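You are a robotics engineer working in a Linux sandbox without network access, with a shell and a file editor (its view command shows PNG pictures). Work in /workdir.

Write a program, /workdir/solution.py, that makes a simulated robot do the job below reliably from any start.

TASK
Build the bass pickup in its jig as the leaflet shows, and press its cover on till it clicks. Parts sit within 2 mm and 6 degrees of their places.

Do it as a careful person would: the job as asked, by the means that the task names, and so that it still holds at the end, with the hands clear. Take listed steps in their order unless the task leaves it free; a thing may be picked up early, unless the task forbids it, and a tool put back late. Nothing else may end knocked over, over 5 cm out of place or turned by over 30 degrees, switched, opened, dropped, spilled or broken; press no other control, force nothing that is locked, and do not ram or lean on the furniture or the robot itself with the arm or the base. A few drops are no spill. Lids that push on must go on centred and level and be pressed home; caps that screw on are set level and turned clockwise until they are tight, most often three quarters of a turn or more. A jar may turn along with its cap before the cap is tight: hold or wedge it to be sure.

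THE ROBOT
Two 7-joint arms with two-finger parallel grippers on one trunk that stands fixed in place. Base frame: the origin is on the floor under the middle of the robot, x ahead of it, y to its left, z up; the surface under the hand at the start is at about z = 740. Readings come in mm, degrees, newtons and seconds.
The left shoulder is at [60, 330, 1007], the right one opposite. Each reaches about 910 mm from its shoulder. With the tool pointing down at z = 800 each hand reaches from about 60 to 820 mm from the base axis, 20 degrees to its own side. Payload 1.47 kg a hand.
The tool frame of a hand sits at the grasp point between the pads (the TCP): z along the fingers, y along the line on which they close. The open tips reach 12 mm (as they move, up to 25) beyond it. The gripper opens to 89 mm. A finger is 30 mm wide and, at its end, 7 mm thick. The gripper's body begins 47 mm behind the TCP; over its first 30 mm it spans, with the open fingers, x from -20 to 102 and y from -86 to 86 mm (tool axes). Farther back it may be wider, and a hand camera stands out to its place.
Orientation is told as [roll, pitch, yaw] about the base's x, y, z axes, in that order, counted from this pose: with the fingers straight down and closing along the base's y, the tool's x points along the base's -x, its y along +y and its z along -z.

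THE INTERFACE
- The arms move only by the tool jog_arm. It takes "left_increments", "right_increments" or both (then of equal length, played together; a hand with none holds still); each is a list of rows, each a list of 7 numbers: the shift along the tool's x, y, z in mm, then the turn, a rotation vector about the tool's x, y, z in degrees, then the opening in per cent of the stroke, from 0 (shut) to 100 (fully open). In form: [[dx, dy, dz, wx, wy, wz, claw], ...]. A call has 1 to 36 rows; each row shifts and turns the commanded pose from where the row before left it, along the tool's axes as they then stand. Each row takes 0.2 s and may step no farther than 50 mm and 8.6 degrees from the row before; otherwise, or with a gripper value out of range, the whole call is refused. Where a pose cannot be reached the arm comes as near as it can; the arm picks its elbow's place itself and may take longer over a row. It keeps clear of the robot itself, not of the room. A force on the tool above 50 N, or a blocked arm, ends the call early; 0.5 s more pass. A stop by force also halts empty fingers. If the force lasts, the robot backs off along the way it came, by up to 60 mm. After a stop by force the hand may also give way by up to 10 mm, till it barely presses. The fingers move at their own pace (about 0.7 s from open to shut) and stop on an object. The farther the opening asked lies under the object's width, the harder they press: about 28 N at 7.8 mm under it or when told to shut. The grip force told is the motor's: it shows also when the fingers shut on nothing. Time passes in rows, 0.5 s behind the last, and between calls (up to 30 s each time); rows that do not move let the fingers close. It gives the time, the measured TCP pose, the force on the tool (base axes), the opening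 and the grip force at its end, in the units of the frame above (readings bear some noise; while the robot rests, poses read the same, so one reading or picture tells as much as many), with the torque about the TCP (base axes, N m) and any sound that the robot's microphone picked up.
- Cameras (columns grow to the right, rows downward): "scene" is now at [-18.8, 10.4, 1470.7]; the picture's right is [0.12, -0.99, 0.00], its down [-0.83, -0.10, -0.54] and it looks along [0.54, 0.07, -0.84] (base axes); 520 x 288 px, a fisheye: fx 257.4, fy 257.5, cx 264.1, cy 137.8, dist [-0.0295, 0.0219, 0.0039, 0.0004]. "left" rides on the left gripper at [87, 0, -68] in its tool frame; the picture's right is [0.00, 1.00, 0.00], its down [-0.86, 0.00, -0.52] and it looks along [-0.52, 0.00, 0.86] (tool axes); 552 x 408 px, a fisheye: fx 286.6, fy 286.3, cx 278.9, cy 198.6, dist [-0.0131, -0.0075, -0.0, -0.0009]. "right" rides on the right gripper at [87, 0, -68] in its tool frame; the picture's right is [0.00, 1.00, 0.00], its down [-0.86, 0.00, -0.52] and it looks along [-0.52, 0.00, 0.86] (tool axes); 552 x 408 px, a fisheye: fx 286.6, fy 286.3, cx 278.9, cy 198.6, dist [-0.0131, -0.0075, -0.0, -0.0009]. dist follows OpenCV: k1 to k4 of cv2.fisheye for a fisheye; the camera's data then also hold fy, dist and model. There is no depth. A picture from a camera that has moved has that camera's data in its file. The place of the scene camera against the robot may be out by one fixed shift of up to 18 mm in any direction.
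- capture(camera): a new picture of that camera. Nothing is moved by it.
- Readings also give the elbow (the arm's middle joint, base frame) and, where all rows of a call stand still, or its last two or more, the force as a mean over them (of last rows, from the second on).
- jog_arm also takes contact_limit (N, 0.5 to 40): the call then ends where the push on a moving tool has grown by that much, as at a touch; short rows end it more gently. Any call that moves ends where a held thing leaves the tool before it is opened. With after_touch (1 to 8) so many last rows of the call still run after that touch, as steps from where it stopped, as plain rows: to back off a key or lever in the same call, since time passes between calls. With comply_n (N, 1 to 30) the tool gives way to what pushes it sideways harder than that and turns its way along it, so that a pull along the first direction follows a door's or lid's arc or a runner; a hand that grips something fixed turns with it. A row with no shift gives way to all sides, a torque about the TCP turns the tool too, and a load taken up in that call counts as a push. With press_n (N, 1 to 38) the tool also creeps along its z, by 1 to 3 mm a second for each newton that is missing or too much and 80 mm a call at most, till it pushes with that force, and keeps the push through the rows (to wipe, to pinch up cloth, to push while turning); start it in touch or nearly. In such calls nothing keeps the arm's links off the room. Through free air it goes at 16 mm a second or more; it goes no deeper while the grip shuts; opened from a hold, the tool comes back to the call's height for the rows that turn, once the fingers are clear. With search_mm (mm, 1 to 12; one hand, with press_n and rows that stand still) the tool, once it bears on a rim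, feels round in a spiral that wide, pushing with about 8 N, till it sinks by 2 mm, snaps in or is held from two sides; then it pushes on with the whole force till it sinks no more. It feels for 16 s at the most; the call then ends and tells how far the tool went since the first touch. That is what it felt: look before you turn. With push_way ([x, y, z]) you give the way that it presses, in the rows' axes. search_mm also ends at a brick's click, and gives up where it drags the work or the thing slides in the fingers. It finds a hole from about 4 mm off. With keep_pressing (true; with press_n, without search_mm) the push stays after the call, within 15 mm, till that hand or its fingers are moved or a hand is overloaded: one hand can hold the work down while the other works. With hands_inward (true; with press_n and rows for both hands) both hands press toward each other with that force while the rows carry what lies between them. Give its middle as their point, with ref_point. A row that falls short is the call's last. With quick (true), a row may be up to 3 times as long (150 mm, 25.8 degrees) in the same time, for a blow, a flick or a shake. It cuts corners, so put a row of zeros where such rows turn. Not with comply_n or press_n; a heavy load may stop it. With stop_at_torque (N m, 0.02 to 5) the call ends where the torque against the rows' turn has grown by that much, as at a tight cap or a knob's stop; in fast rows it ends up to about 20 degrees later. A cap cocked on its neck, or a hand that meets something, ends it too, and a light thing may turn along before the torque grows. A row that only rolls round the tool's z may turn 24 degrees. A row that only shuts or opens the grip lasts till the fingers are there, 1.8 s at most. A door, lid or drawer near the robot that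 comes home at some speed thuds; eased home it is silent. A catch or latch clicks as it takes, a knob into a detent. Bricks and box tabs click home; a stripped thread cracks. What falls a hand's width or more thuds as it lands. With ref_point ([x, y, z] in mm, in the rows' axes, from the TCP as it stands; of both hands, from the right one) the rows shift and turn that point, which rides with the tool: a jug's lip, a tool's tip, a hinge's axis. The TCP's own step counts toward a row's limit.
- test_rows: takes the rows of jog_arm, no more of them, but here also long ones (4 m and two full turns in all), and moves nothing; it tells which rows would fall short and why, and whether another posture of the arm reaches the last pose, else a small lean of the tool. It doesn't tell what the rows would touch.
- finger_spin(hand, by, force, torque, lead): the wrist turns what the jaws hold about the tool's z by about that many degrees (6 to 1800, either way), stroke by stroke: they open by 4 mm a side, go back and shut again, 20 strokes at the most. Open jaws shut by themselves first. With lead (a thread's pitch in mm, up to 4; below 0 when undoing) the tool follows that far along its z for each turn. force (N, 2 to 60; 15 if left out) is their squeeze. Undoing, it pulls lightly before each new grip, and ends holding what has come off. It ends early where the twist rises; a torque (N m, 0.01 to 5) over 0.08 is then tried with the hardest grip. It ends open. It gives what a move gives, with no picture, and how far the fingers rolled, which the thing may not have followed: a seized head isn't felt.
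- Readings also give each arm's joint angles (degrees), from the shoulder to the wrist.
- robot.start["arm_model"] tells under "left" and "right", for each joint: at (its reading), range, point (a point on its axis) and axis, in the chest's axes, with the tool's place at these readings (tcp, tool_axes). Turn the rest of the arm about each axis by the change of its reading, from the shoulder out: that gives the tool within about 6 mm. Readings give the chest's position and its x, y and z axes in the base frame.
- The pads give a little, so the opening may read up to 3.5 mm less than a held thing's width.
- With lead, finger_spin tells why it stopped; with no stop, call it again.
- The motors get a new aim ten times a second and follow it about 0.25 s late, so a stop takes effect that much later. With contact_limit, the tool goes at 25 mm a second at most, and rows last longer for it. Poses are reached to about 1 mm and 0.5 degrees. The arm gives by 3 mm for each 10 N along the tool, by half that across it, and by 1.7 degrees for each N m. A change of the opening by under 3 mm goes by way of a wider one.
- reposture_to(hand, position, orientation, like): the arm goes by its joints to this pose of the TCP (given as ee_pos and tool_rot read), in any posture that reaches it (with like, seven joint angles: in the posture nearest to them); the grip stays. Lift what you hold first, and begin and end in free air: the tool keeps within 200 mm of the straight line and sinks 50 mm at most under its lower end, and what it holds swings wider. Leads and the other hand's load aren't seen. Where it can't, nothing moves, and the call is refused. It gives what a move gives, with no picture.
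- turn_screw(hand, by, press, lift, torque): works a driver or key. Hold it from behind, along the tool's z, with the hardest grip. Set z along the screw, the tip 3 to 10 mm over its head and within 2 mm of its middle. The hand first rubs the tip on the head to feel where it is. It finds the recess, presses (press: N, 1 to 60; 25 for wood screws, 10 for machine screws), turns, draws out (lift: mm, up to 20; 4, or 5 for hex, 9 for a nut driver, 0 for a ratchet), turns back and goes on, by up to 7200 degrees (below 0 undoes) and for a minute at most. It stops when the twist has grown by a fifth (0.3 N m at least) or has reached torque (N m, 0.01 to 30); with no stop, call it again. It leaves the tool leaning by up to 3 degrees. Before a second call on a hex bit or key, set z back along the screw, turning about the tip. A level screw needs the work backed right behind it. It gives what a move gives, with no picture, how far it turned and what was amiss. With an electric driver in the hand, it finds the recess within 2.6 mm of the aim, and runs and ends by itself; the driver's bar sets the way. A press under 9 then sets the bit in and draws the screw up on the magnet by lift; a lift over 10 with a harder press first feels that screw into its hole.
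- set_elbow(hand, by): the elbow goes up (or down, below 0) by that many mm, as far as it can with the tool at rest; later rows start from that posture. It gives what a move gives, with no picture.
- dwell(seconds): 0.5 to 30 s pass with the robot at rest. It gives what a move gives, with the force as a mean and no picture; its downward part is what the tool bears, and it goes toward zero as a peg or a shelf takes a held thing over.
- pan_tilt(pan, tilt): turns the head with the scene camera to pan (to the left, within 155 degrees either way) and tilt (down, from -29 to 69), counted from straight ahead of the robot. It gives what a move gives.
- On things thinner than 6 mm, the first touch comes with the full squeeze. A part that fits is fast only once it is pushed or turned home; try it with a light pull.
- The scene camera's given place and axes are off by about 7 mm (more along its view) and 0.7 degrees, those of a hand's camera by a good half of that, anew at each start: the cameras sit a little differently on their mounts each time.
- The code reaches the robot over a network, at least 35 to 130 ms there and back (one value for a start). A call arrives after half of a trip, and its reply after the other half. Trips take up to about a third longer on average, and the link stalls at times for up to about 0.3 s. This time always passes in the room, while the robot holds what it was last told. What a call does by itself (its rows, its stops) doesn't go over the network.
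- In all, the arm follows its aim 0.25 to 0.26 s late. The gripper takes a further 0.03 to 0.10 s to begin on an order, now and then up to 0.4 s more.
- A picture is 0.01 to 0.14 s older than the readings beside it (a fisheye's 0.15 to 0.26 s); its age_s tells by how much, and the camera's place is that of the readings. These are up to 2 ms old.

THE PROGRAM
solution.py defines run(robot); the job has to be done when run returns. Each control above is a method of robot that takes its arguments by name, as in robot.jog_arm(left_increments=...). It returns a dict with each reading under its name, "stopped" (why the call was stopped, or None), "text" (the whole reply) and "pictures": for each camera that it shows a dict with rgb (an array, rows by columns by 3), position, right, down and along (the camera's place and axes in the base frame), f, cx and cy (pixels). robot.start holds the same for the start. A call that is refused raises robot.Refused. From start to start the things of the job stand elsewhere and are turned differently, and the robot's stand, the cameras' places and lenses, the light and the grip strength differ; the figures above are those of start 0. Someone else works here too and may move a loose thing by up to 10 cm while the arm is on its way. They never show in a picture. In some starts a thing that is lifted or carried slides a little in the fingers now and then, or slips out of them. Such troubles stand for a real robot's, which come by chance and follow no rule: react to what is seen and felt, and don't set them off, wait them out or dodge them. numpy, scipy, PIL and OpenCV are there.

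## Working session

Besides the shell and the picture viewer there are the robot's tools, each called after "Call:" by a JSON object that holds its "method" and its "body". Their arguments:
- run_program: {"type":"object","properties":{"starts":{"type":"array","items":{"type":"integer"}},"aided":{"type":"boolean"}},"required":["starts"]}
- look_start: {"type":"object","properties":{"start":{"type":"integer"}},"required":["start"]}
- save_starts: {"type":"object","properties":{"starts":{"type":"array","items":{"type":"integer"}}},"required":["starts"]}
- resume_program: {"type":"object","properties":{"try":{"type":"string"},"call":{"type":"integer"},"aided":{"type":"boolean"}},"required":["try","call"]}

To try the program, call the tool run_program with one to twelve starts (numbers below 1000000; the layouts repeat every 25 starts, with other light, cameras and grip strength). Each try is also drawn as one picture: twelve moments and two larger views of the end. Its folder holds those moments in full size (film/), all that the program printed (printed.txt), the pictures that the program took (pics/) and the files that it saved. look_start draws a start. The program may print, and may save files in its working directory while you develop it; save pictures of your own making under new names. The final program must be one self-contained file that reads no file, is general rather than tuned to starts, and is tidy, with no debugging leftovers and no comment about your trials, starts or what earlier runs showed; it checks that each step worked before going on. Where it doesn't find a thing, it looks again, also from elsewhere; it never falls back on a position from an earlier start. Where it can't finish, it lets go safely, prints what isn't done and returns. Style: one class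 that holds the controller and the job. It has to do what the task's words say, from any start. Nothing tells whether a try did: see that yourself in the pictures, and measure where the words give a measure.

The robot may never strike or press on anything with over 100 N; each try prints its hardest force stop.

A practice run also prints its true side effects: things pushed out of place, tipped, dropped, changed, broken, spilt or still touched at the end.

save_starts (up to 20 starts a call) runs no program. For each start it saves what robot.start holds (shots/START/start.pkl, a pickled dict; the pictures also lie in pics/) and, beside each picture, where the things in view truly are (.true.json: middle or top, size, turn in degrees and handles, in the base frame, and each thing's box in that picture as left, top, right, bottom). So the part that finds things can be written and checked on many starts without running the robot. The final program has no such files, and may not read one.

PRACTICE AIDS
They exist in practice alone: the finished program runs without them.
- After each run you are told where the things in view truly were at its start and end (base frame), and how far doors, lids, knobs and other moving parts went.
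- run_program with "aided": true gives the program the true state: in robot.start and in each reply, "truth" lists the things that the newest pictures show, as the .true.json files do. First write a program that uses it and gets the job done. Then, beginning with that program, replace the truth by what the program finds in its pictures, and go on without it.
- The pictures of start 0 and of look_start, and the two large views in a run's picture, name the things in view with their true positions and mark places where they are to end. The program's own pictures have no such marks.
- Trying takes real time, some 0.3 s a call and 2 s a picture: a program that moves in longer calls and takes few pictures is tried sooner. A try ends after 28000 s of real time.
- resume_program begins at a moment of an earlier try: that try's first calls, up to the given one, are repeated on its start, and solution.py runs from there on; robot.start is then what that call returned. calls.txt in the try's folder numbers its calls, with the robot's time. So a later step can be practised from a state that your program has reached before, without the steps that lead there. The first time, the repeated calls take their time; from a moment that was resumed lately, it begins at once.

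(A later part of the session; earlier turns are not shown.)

View /workdir/v/scenes.png

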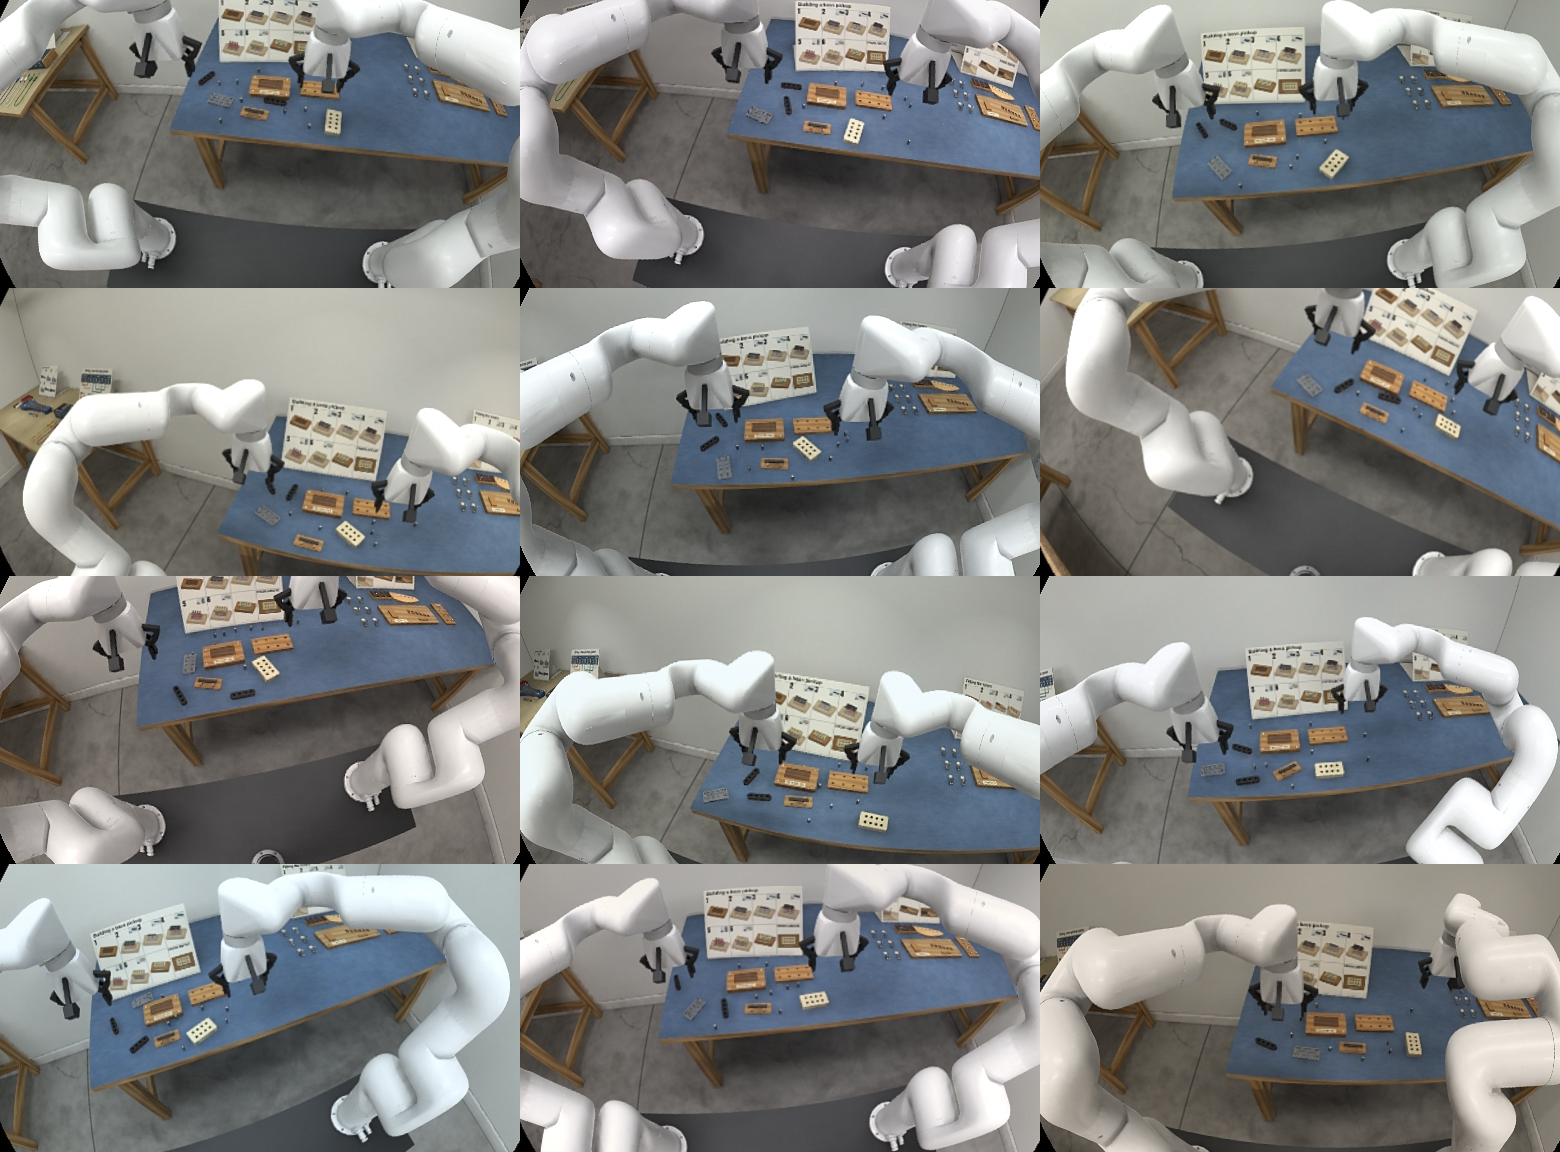

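View /workdir/v/r0.png

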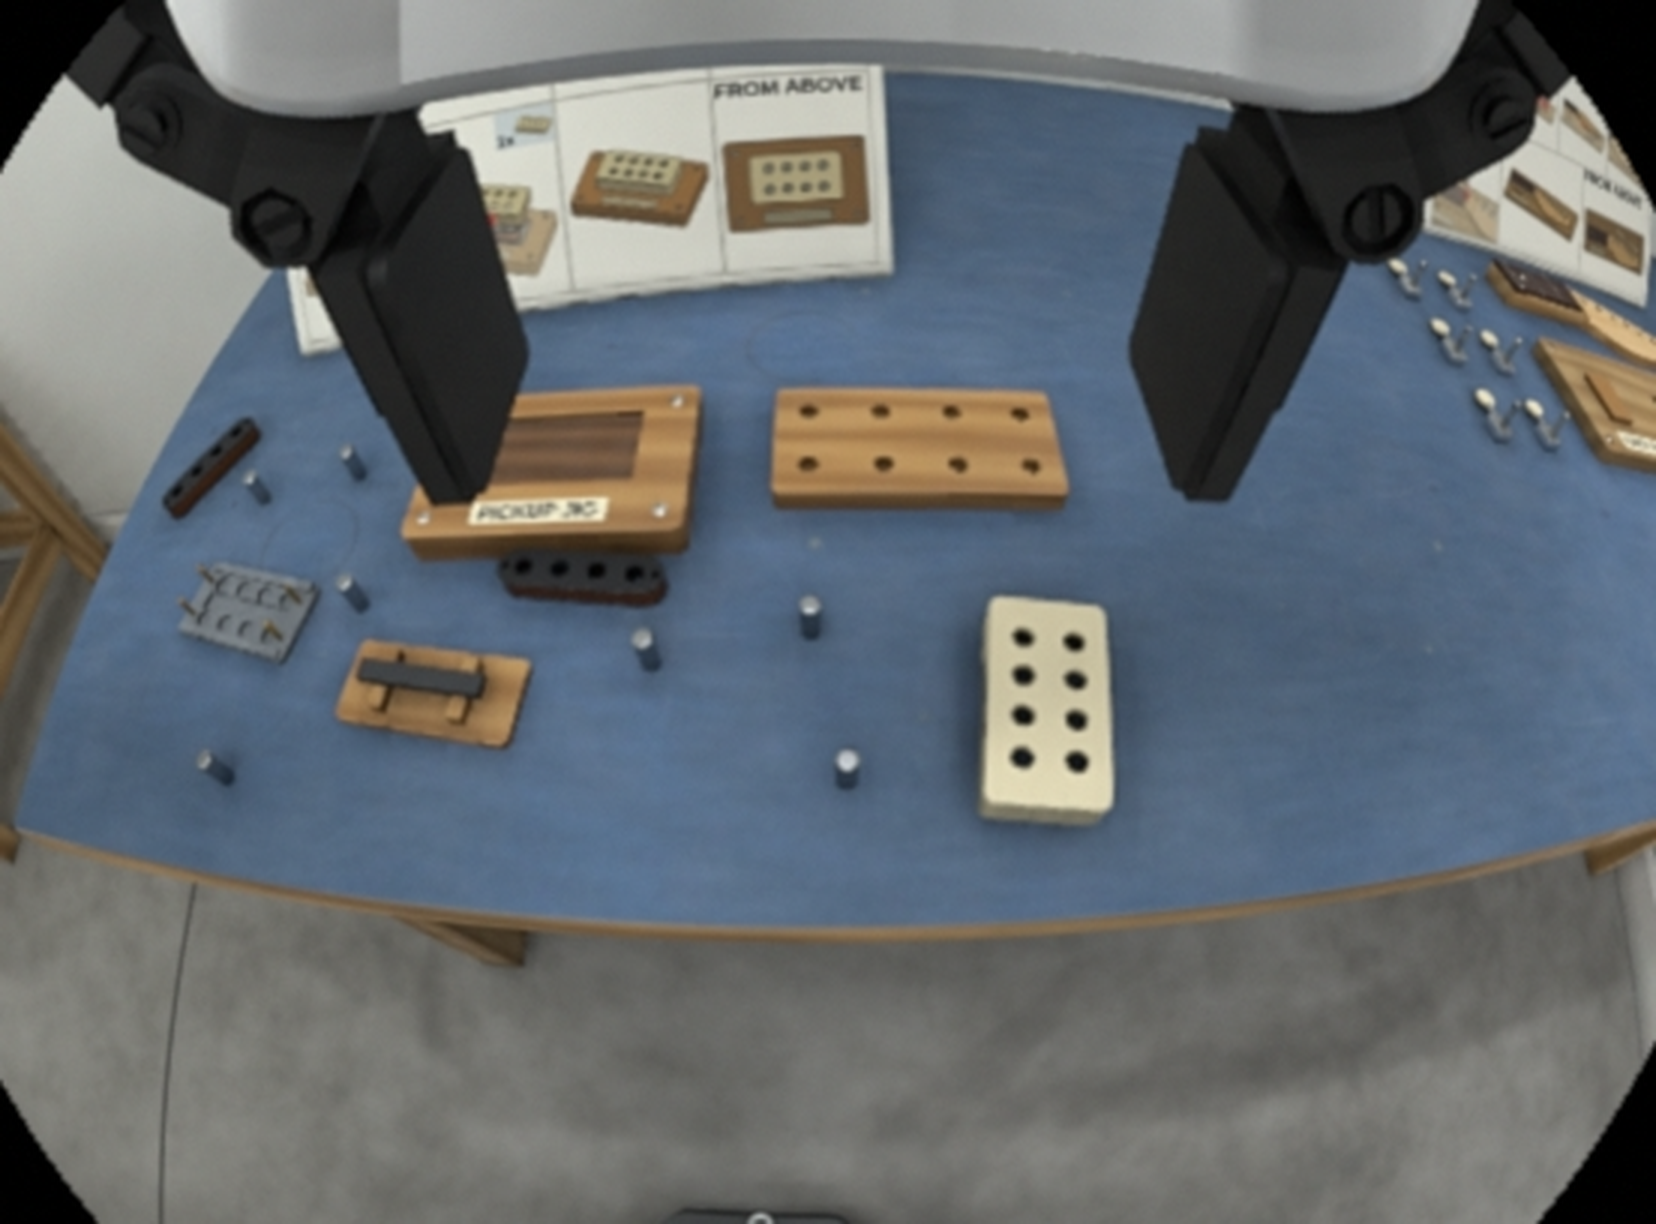

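```bash
cd /workdir; cat > base.py <<'E'
import numpy as np, cv2, pickle
from scipy.spatial.transform import Rotation as Rot
R0=np.diag([-1.,1.,-1.])
def rpy(r):
    return Rot.from_euler('xyz',r,degrees=True).as_matrix()@R0
class Base:
    def __init__(s,robot):
        s.r=robot; s.last=dict(robot.start); s.claw={'left':100.,'right':100.}; s.shots=[]
    def pose(s,h):
        return np.array(s.last[h+'_ee_pos'],float), rpy(s.last[h+'_tool_rot'])
    def upd(s,o):
        s.last.update(o); return o
    def rows(s,h,p,R,claw=None,step=40,astep=7):
        p0,Ra=s.pose(h)
        if claw is not None: s.claw[h]=claw
        rv=Rot.from_matrix(Ra.T@R).as_rotvec()
        n=int(max(1,np.ceil(np.linalg.norm(p-p0)/step),np.ceil(np.degrees(np.linalg.norm(rv))/astep)))
        out=[]
        for i in range(n):
            Ri=Ra@Rot.from_rotvec(rv*i/n).as_matrix()
            out.append([*map(float,Ri.T@(p-p0)/n),*map(float,np.degrees(rv/n)),float(s.claw[h])])
        return out
    def go(s,h,p,r,claw=None,step=40,**kw):
        R=rpy(r) if np.ndim(r)==1 else r
        rows=s.rows(h,np.array(p,float),R,claw,step)
        for i in range(0,len(rows),36):
            o=s.upd(s.r.jog_arm(**{h+'_increments':rows[i:i+36]},**kw))
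        print('go',h,np.round(p,1),'->',o[h+'_ee_pos'],o[h+'_tool_rot'],o[h+'_wrist_force'],o[h+'_opening'],o['stopped'],o['time'],list(o.get('pictures',{})))
        return o
    def snap(s,h,name):
        o=s.r.capture(camera=h)
        p=o['pictures'][h]
        s.shots.append((name,h,p,{k:v for k,v in s.last.items() if k!='pictures'},o.get('truth')))
        cv2.imwrite(name+'.png',p['rgb'][:,:,::-1])
        return p
    def save(s):
        pickle.dump(s.shots,open('shots.pkl','wb'))
E
cat base.py > solution.py; cat >> solution.py <<'E'
def run(robot):
    b=Base(robot)
    print(robot.start.get('truth'))
    b.go('left',[380,380,1090],[0,0,0])
    o=b.go('right',[600,60,1000],[0,-30,0])
    print(o['text']); print(o.keys())
    b.snap('right','a0')
    for i,(y,z) in enumerate([(170,940),(90,940),(0,940),(-50,940)]):
        b.go('right',[720,y,z],[0,-45,0])
        b.snap('right','b%d'%i)
    for i,(y,z) in enumerate([(-50,860),(0,860),(90,860),(170,860)]):
        b.go('right',[700,y,z],[0,-35,0])
        b.snap('right','c%d'%i)
    o=robot.capture(camera='right'); print(o['text'],o.keys())
    b.save()
E
```

```text
(no output)
```

Call:
{"method": "run_program", "body": {"starts": [0], "aided": true}}

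```text
start 0: the program ran to its end; ended at 16 s after 20 calls; force stops 0; side effects: none; picture: runs/002_start0/film.png
truly, at the start (base frame, mm): pickup baseplate middle [588.0, 239.0, 750.0], turned -102.0 degrees; ferrite bar middle [541.0, 103.0, 757.0], turned -96.0 degrees; wound coil middle [603.0, 36.0, 746.0], turned -95.0 degrees; wound coil middle [699.0, 322.0, 746.0], turned 147.0 degrees; pole piece middle [491.0, 215.0, 752.0], turned 129.0 degrees; pole piece middle [683.0, 192.0, 752.0], turned 156.0 degrees; pole piece middle [575.0, -75.0, 752.0], turned 37.0 degrees; pole piece middle [759.0, 116.0, 752.0], turned -86.0 degrees; pole piece middle [503.0, -90.0, 752.0], turned 81.0 degrees; pole piece middle [670.0, 261.0, 752.0], turned 5.0 degrees; pole piece middle [558.0, -3.0, 752.0], turned 38.0 degrees; pole piece middle [592.0, 159.0, 752.0], turned 64.0 degrees; pickup cover middle [531.0, -176.0, 750.0], turned 173.0 degrees; magnet rest middle [541.0, 103.0, 747.0], turned -96.0 degrees; pole holder middle [685.0, -130.0, 747.0], turned -90.0 degrees
truly, at the end (base frame, mm): pickup baseplate middle [588.0, 239.0, 750.0], turned -102.0 degrees; ferrite bar middle [541.0, 103.0, 757.0], turned -96.0 degrees; wound coil middle [603.0, 36.0, 746.0], turned -95.0 degrees; wound coil middle [699.0, 322.0, 746.0], turned 147.0 degrees; pole piece middle [491.0, 215.0, 752.0], turned 129.0 degrees; pole piece middle [683.0, 192.0, 752.0], turned 156.0 degrees; pole piece middle [575.0, -75.0, 752.0], turned 37.0 degrees; pole piece middle [759.0, 116.0, 752.0], turned -86.0 degrees; pole piece middle [503.0, -90.0, 752.0], turned 81.0 degrees; pole piece middle [670.0, 261.0, 752.0], turned 5.0 degrees;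 pole piece middle [558.0, -3.0, 752.0], turned 38.0 degrees; pole piece middle [592.0, 159.0, 752.0], turned 64.0 degrees; pickup cover middle [531.0, -176.0, 750.0], turned 173.0 degrees; magnet rest middle [541.0, 103.0, 747.0], turned -96.0 degrees; leaflet middle [923.0, 93.0, 873.0], turned -84.0 degrees; pole holder middle [685.0, -130.0, 747.0], turned -90.0 degrees
 -96.0, 'tilt': 0, 'foot_top_z': [740.0, 754.0]}, {'name': 'pole holder', 'centre': [685.0, -130.0, 747.0], 'size': [150.0, 76.0, 14.0], 'yaw': -90.0, 'tilt': 0, 'foot_top_z': [740.0, 754.0]}]
go left [ 380  380 1090] -> [380.4, 380.0, 1092.0] [-0.2, 0.0, 0.0] [-0.2, -0.3, 0.7] 89.0 None 1.2 []
go right [ 600   60 1000] -> [599.8, 58.0, 1001.1] [-0.1, -29.7, -0.1] [0.5, -0.9, 0.4] 88.8 None 3.0 []
time: 3.0
left_ee_pos: [380.3, 379.5, 1092.3]
left_tool_rot: [0.0, 0.0, 0.0]
left_wrist_force: [0.1, 0.7, 0.2]
left_torque: [0.01, -0.01, -0.01]
left_opening: 89.0
left_gripper_force: 0.1
left_joint angles: [52.9, -44.1, -39.6, 122.3, -26.4, 94.0, -159.8]
left_elbow: [-19.0, 491.0, 1245.5]
right_ee_pos: [599.8, 58.0, 1001.1]
right_tool_rot: [-0.1, -29.7, -0.1]
right_wrist_force: [0.5, -0.9, 0.4]
right_torque: [0.06, 0.08, -0.02]
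right_opening: 88.8
right_gripper_force: 0.0
right_joint angles: [35.4, 21.5, 6.2, 92.0, -29.7, 47.0, -122.4]
right_elbow: [182.9, -235.0, 1258.3]
right joints allow a turn about the tool's z of: [340.0, -60.0]
chest position: [-0.0, -0.1, 1007.1]
chest axes: [[1.0, 0.0, 0.0], [0.0, 1.0, 0.0001], [0.0, -0.0001, 1.0]]
head pan, tilt: [7.1, 57.3]
dict_keys(['stopped', 'text', 'time', 'left_ee_pos', 'left_tool_rot', 'left_wrist_force', 'left_torque', 'left_opening', 'left_gripper_force', 'left_joint angles', 'left_elbow', 'right_ee_pos', 'right_tool_rot', 'right_wrist_force', 'right_torque', 'right_opening', 'right_gripper_force', 'right_joint angles', 'right_elbow', "right joints allow a turn about the tool's z of", 'chest position', 'chest axes', 'head pan, tilt', 'truth', 'pictures'])
go right [720 170 940] -> [721.7, 169.5, 941.9] [0.4, -45.2, 0.0] [0.0, -0.6, 0.1] 88.8 None 5.4 []
go right [720  90 940] -> [720.4, 92.5, 938.9] [0.0, -45.0, -0.1] [0.7, -0.2, 0.9] 88.8 None 7.3 []
go right [720   0 940] -> [717.4, 0.6, 940.9] [0.2, -45.0, 0.0] [-0.7, 0.0, 0.8] 88.8 None 8.6 []
go right [720 -50 940] -> [720.5, -50.6, 940.0] [-0.7, -45.2, 0.2] [0.4, -0.3, 0.2] 88.8 None 9.8 []
go right [700 -50 860] -> [700.0, -50.0, 858.2] [0.3, -34.9, -0.1] [-0.4, 0.4, 1.0] 88.8 None 11.1 []
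go right [700   0 860] -> [699.2, 0.7, 860.4] [-0.3, -34.8, 0.2] [-0.1, 0.0, -0.2] 88.8 None 13.0 []
go right [700  90 860] -> [700.8, 88.8, 860.7] [-0.2, -35.2, 0.0] [0.0, 0.9, 0.0] 88.8 None 14.3 []
go right [700 170 860] -> [699.2, 172.1, 859.6] [0.6, -35.0, -0.3] [0.2, 0.3, 0.2] 88.8 None 15.8 []
taken dict_keys(['stopped', 'text', 'taken', 'truth', 'pictures'])
```

```bash
cd /workdir; ls -R runs/002_start0 | head -60; cat runs/002_start0/calls.txt; cat > mont.py <<'E'
import sys
from PIL import Image
def mont(out,files,cols=2,scale=1.5,rot=180):
    ims=[Image.open(f).convert('RGB') for f in files]
    ims=[i.rotate(rot).resize((int(i.width*scale),int(i.height*scale)),Image.LANCZOS) for i in ims]
    w=max(i.width for i in ims);h=max(i.height for i in ims)
    W=Image.new('RGB',(w*cols,h*((len(ims)+cols-1)//cols)))
    for k,i in enumerate(ims): W.paste(i,((k%cols)*w,(k//cols)*h))
    W.save(out)
if __name__=='__main__':
    mont(sys.argv[1],sys.argv[4:],int(sys.argv[2]),float(sys.argv[3]))
E
python3 mont.py v/m.png 2 1.7 $(find runs/002_start0 -name 'b?.png'|sort);  python3 mont.py v/m2.png 2 1.7 $(find runs/002_start0 -name 'c?.png'|sort)
```

```text
runs/002_start0:
a0.png
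b0.png
b1.png
b2.png
b3.png
c0.png
c1.png
c2.png
c3.png
calls.txt
film
film.png
pics
printed.txt
shots.pkl
solution.py

runs/002_start0/film:
00_0s.png
01_0s.png
02_5s.png
03_5s.png
04_5s.png
05_5s.png
06_11s.png
07_11s.png
08_11s.png
09_11s.png
10_16s.png
11_16s.png

runs/002_start0/pics:
000_left.json
000_left.png
000_right.json
000_right.png
000_scene.json
000_scene.png
003_right.json
003_right.png
006_right.json
006_right.png
008_right.json
008_right.png
010_right.json
010_right.png
012_right.json
012_right.png
015_right.json
015_right.png
017_right.json
017_right.png
019_right.json
019_right.png
021_right.json
021_right.png
022_right.json
022_right.png
1 1.2 s jog_arm
2 3.0 s jog_arm
3 3.0 s capture
4 5.4 s jog_arm
5 5.5 s capture
6 7.3 s jog_arm
7 7.3 s capture
8 8.6 s jog_arm
9 8.6 s capture
10 9.8 s jog_arm
11 9.9 s capture
12 11.1 s jog_arm
13 11.2 s capture
14 13.0 s jog_arm
15 13.1 s capture
16 14.3 s jog_arm
17 14.4 s capture
18 15.8 s jog_arm
19 15.8 s capture
20 15.9 s capture
```

View /workdir/v/m.png

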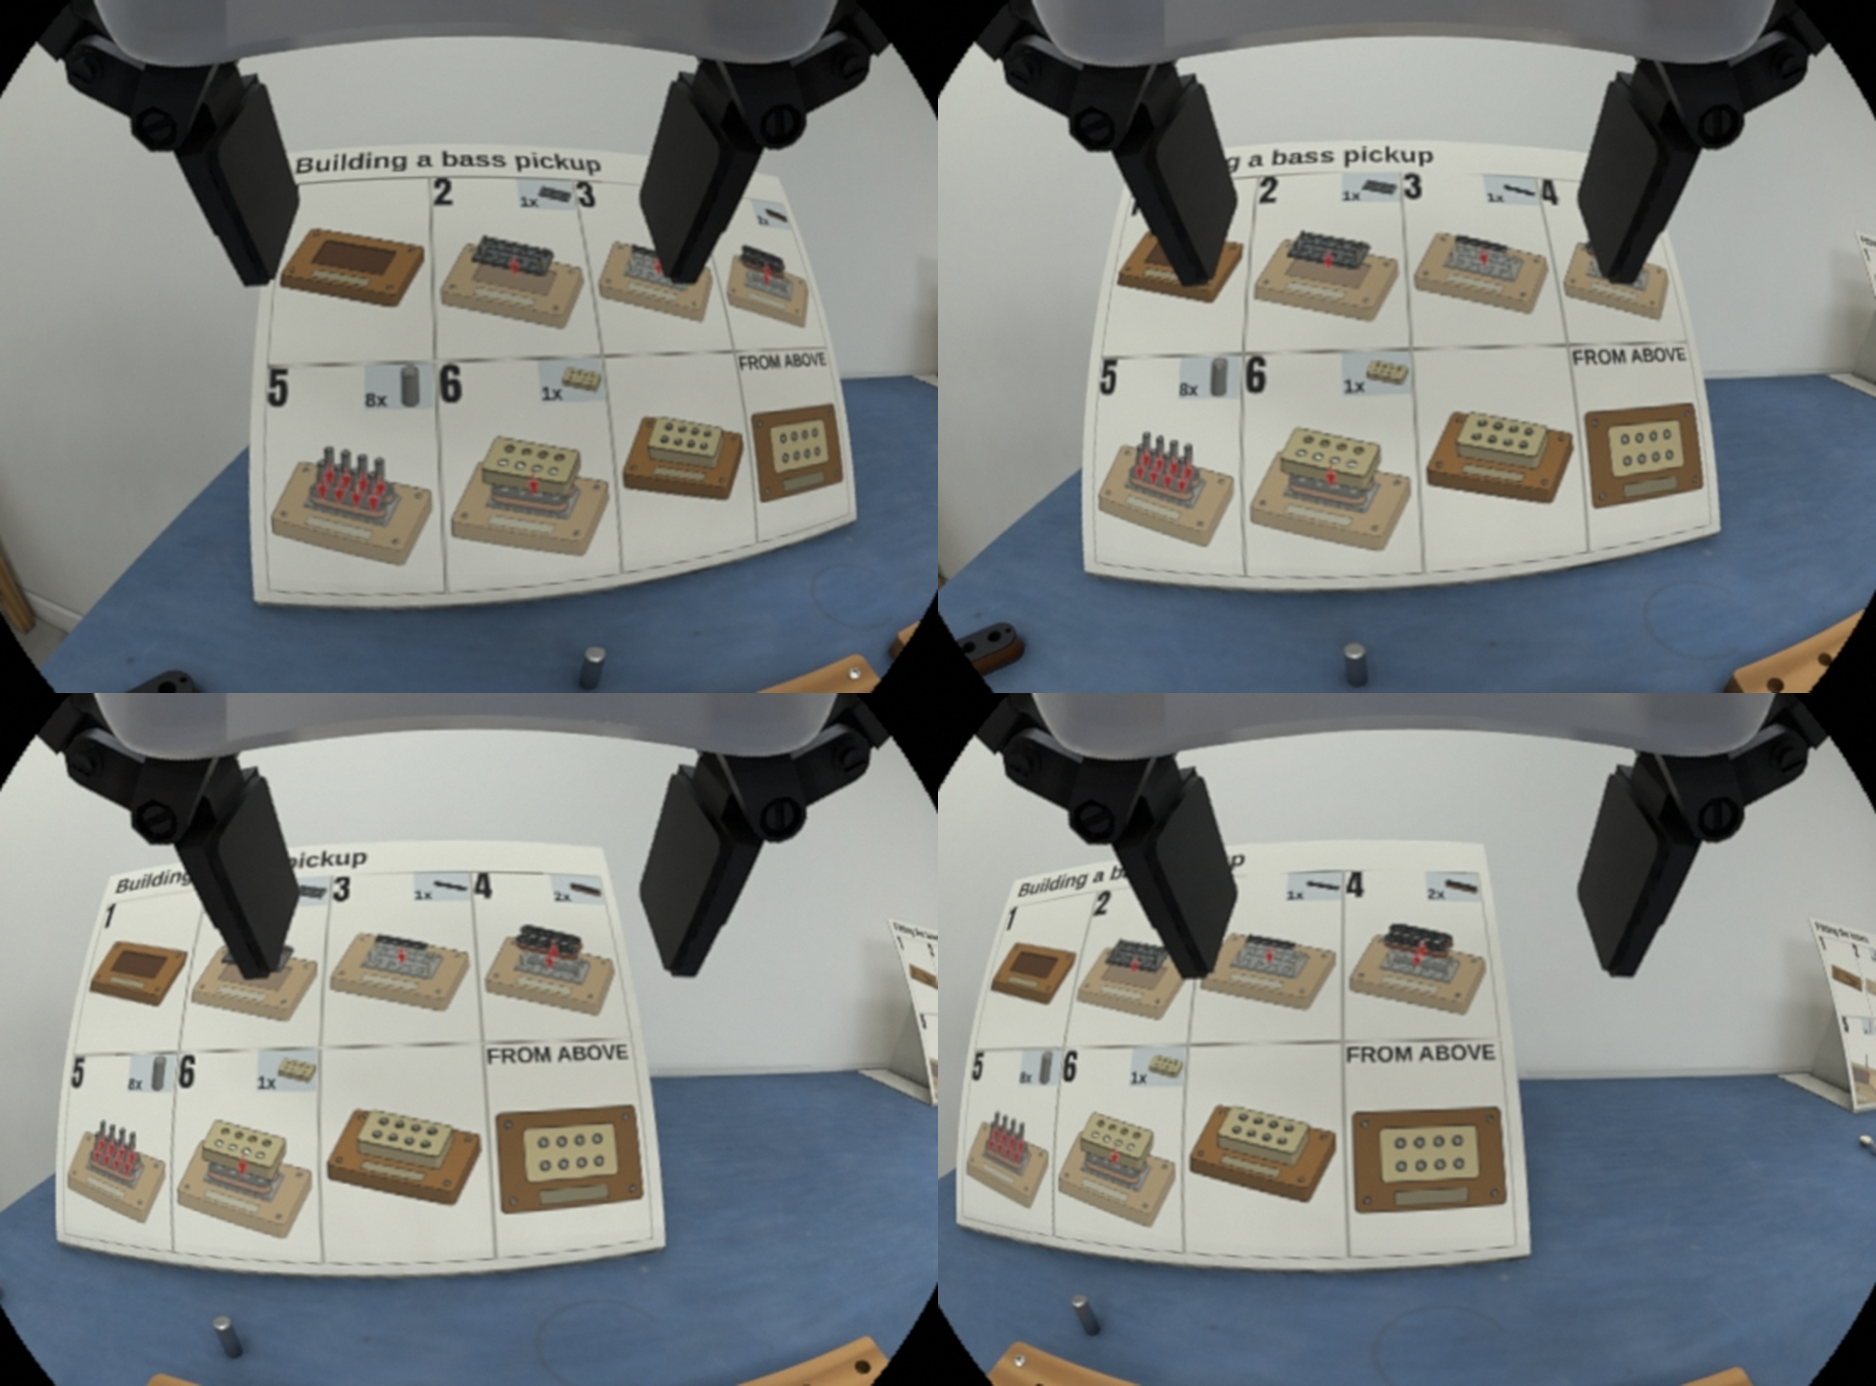

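```bash
cd /workdir; cat base.py > solution.py; cat >> solution.py <<'E'
def run(robot):
    b=Base(robot)
    b.go('left',[380,420,1090],[0,0,0])
    b.go('right',[600,60,1000],[0,-30,0])
    for i,(y,z) in enumerate([(150,940),(50,940),(-40,940)]):
        b.go('right',[830,y,z],[0,-30,5])
        b.snap('right','b%d'%i)
    b.go('right',[700,0,940],[0,0,0])
    # jig
    for i,(x,y,z,r) in enumerate([(700,30,800,[0,0,0]),(720,30,810,[0,25,0]),(560,103,790,[0,0,0]),(560,103,790,[0,25,0]),(610,36,790,[0,0,0]),(620,36,790,[0,25,0]),(550,-176,800,[0,0,0]),(560,-176,800,[0,25,0]),(580,-75,790,[0,0,0])]):
        b.go('right',[x,y,z+30],r)
        b.go('right',[x,y,z],r)
        b.snap('right','c%d'%i)
        b.go('right',[x,y,z+30],r)
    b.go('right',[450,-250,1000],[0,0,0])
    for i,(x,y,z,r) in enumerate([(600,239,790,[0,0,-12]),(610,239,790,[0,25,-12]),(588,250,790,[0,0,78]),(588,255,790,[0,25,78]),(580,239,790,[0,-20,-12])]):
        b.go('left',[x,y,z+50],r)
        b.go('left',[x,y,z],r)
        b.snap('left','d%d'%i)
        b.go('left',[x,y,z+50],r)
    b.save()
E
```

```text
(no output)
```

Call:
{"method": "run_program", "body": {"starts": [0], "aided": true}}

```text
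start 0: the program ran to its end; ended at 69 s after 66 calls; force stops 0; side effects: none; picture: runs/003_start0/film.png
truly, at the start (base frame, mm): pickup baseplate middle [588.0, 239.0, 750.0], turned -102.0 degrees; ferrite bar middle [541.0, 103.0, 757.0], turned -96.0 degrees; wound coil middle [603.0, 36.0, 746.0], turned -95.0 degrees; wound coil middle [699.0, 322.0, 746.0], turned 147.0 degrees; pole piece middle [491.0, 215.0, 752.0], turned 129.0 degrees; pole piece middle [683.0, 192.0, 752.0], turned 156.0 degrees; pole piece middle [575.0, -75.0, 752.0], turned 37.0 degrees; pole piece middle [759.0, 116.0, 752.0], turned -86.0 degrees; pole piece middle [503.0, -90.0, 752.0], turned 81.0 degrees; pole piece middle [670.0, 261.0, 752.0], turned 5.0 degrees; pole piece middle [558.0, -3.0, 752.0], turned 38.0 degrees; pole piece middle [592.0, 159.0, 752.0], turned 64.0 degrees; pickup cover middle [531.0, -176.0, 750.0], turned 173.0 degrees; magnet rest middle [541.0, 103.0, 747.0], turned -96.0 degrees; pole holder middle [685.0, -130.0, 747.0], turned -90.0 degrees
truly, at the end (base frame, mm): pickup baseplate middle [588.0, 239.0, 750.0], turned -102.0 degrees; ferrite bar middle [541.0, 103.0, 757.0], turned -96.0 degrees; wound coil middle [603.0, 36.0, 746.0], turned -95.0 degrees; wound coil middle [699.0, 322.0, 746.0], turned 147.0 degrees; pole piece middle [491.0, 215.0, 752.0], turned 129.0 degrees; pole piece middle [683.0, 192.0, 752.0], turned 156.0 degrees; pole piece middle [575.0, -75.0, 752.0], turned 37.0 degrees; pole piece middle [759.0, 116.0, 752.0], turned -86.0 degrees; pole piece middle [503.0, -90.0, 752.0], turned 81.0 degrees; pole piece middle [670.0, 261.0, 752.0], turned 5.0 degrees; pole piece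 middle [558.0, -3.0, 752.0], turned 38.0 degrees; pole piece middle [592.0, 159.0, 752.0], turned 64.0 degrees; pickup cover middle [531.0, -176.0, 750.0], turned 173.0 degrees; magnet rest middle [541.0, 103.0, 747.0], turned -96.0 degrees; pole holder middle [685.0, -130.0, 747.0], turned -90.0 degrees; leaflet middle [923.0, 93.0, 873.0], turned -84.0 degrees
0.0, 0.1] [-0.8, -0.8, -0.1] 88.8 None 34.7 []
go right [ 550 -176  800] -> [550.6, -176.6, 799.6] [-0.1, 0.0, 0.1] [0.2, -0.4, 0.8] 88.8 None 36.2 []
go right [ 550 -176  830] -> [549.3, -175.9, 831.2] [-0.1, 0.0, 0.1] [0.7, 0.5, -0.3] 88.8 None 37.1 []
go right [ 560 -176  830] -> [559.3, -177.4, 831.5] [0.4, 24.9, 0.2] [0.3, -0.2, 0.4] 88.8 None 38.5 []
go right [ 560 -176  800] -> [557.9, -175.2, 797.9] [0.2, 25.2, 0.2] [0.1, -0.1, -0.3] 88.8 None 39.4 []
go right [ 560 -176  830] -> [560.3, -175.8, 831.0] [-0.3, 24.9, 0.0] [-0.6, -0.3, -0.7] 88.8 None 40.3 []
go right [580 -75 820] -> [582.3, -77.1, 819.5] [-0.2, 0.2, -0.4] [0.3, -1.0, -0.3] 88.8 None 41.7 []
go right [580 -75 790] -> [580.0, -73.6, 790.8] [0.0, -0.4, 0.2] [-1.0, -0.4, -0.2] 88.8 None 42.6 []
go right [580 -75 820] -> [580.8, -75.1, 819.8] [0.2, 0.1, -0.3] [0.2, -0.3, -0.7] 88.8 None 43.7 []
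go right [ 450 -250 1000] -> [450.6, -250.9, 999.6] [0.0, 0.0, 0.2] [-0.5, -0.8, -0.7] 88.8 None 45.8 []
go left [600 239 840] -> [597.5, 238.9, 837.8] [0.1, 0.2, -11.8] [0.4, -0.8, -0.7] 89.0 None 48.4 []
go left [600 239 790] -> [602.6, 238.5, 790.5] [0.1, -0.2, -12.3] [0.4, -0.2, 0.0] 89.0 None 49.4 []
go left [600 239 840] -> [600.3, 239.9, 840.7] [-0.3, 0.0, -11.8] [-0.4, 0.1, 0.2] 89.0 None 50.6 []
go left [610 239 840] -> [610.4, 238.5, 840.3] [-0.3, 24.9, -12.2] [0.3, -0.3, 0.5] 89.0 None 52.0 []
go left [610 239 790] -> [610.4, 238.2, 790.5] [0.1, 25.1, -12.0] [-0.6, -0.4, 0.3] 89.0 None 53.0 []
go left [610 239 840] -> [610.0, 239.6, 841.1] [0.1, 25.0, -12.0] [-0.2, -0.4, 0.6] 89.0 None 54.1 []
go left [588 250 840] -> [587.5, 250.2, 838.9] [-0.1, 0.0, 78.4] [1.0, 1.3, 0.0] 89.0 None 57.4 []
go left [588 250 790] -> [588.5, 250.3, 789.3] [0.0, -0.4, 77.7] [0.1, 0.1, -0.1] 89.0 None 58.4 []
go left [588 250 840] -> [587.2, 249.2, 840.6] [0.1, 0.1, 77.8] [-0.2, 0.4, -0.9] 89.0 None 59.6 []
go left [588 255 840] -> [587.7, 256.3, 840.0] [-0.3, 25.0, 78.1] [0.1, 0.3, -0.1] 89.0 None 61.2 []
go left [588 255 790] -> [587.5, 254.5, 788.2] [0.2, 25.2, 78.2] [-0.5, 0.1, -0.6] 89.0 None 62.1 []
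go left [588 255 840] -> [589.8, 254.8, 840.7] [-0.1, 25.1, 77.6] [0.5, -0.1, 0.1] 89.0 None 63.4 []
go left [580 239 840] -> [578.2, 238.8, 840.6] [0.5, -20.0, -11.8] [-0.4, 0.3, 0.2] 89.0 None 67.1 []
go left [580 239 790] -> [581.4, 238.9, 789.3] [-0.1, -19.9, -12.0] [-0.4, 0.3, -0.4] 89.0 None 68.1 []
go left [580 239 840] -> [579.2, 241.3, 841.8] [-0.1, -19.8, -12.0] [0.0, 1.4, 0.1] 89.0 None 69.2 []
```

```bash
cd /workdir; D=runs/003_start0; python3 mont.py v/m.png 2 1.7 $D/b?.png $D/c0.png;  python3 mont.py v/m2.png 2 1.7 $D/c[1-4].png; python3 mont.py v/m3.png 2 1.7 $D/c[5-8].png; python3 mont.py v/m4.png 2 1.7 $D/d[0-3].png
```

```text
(no output)
```

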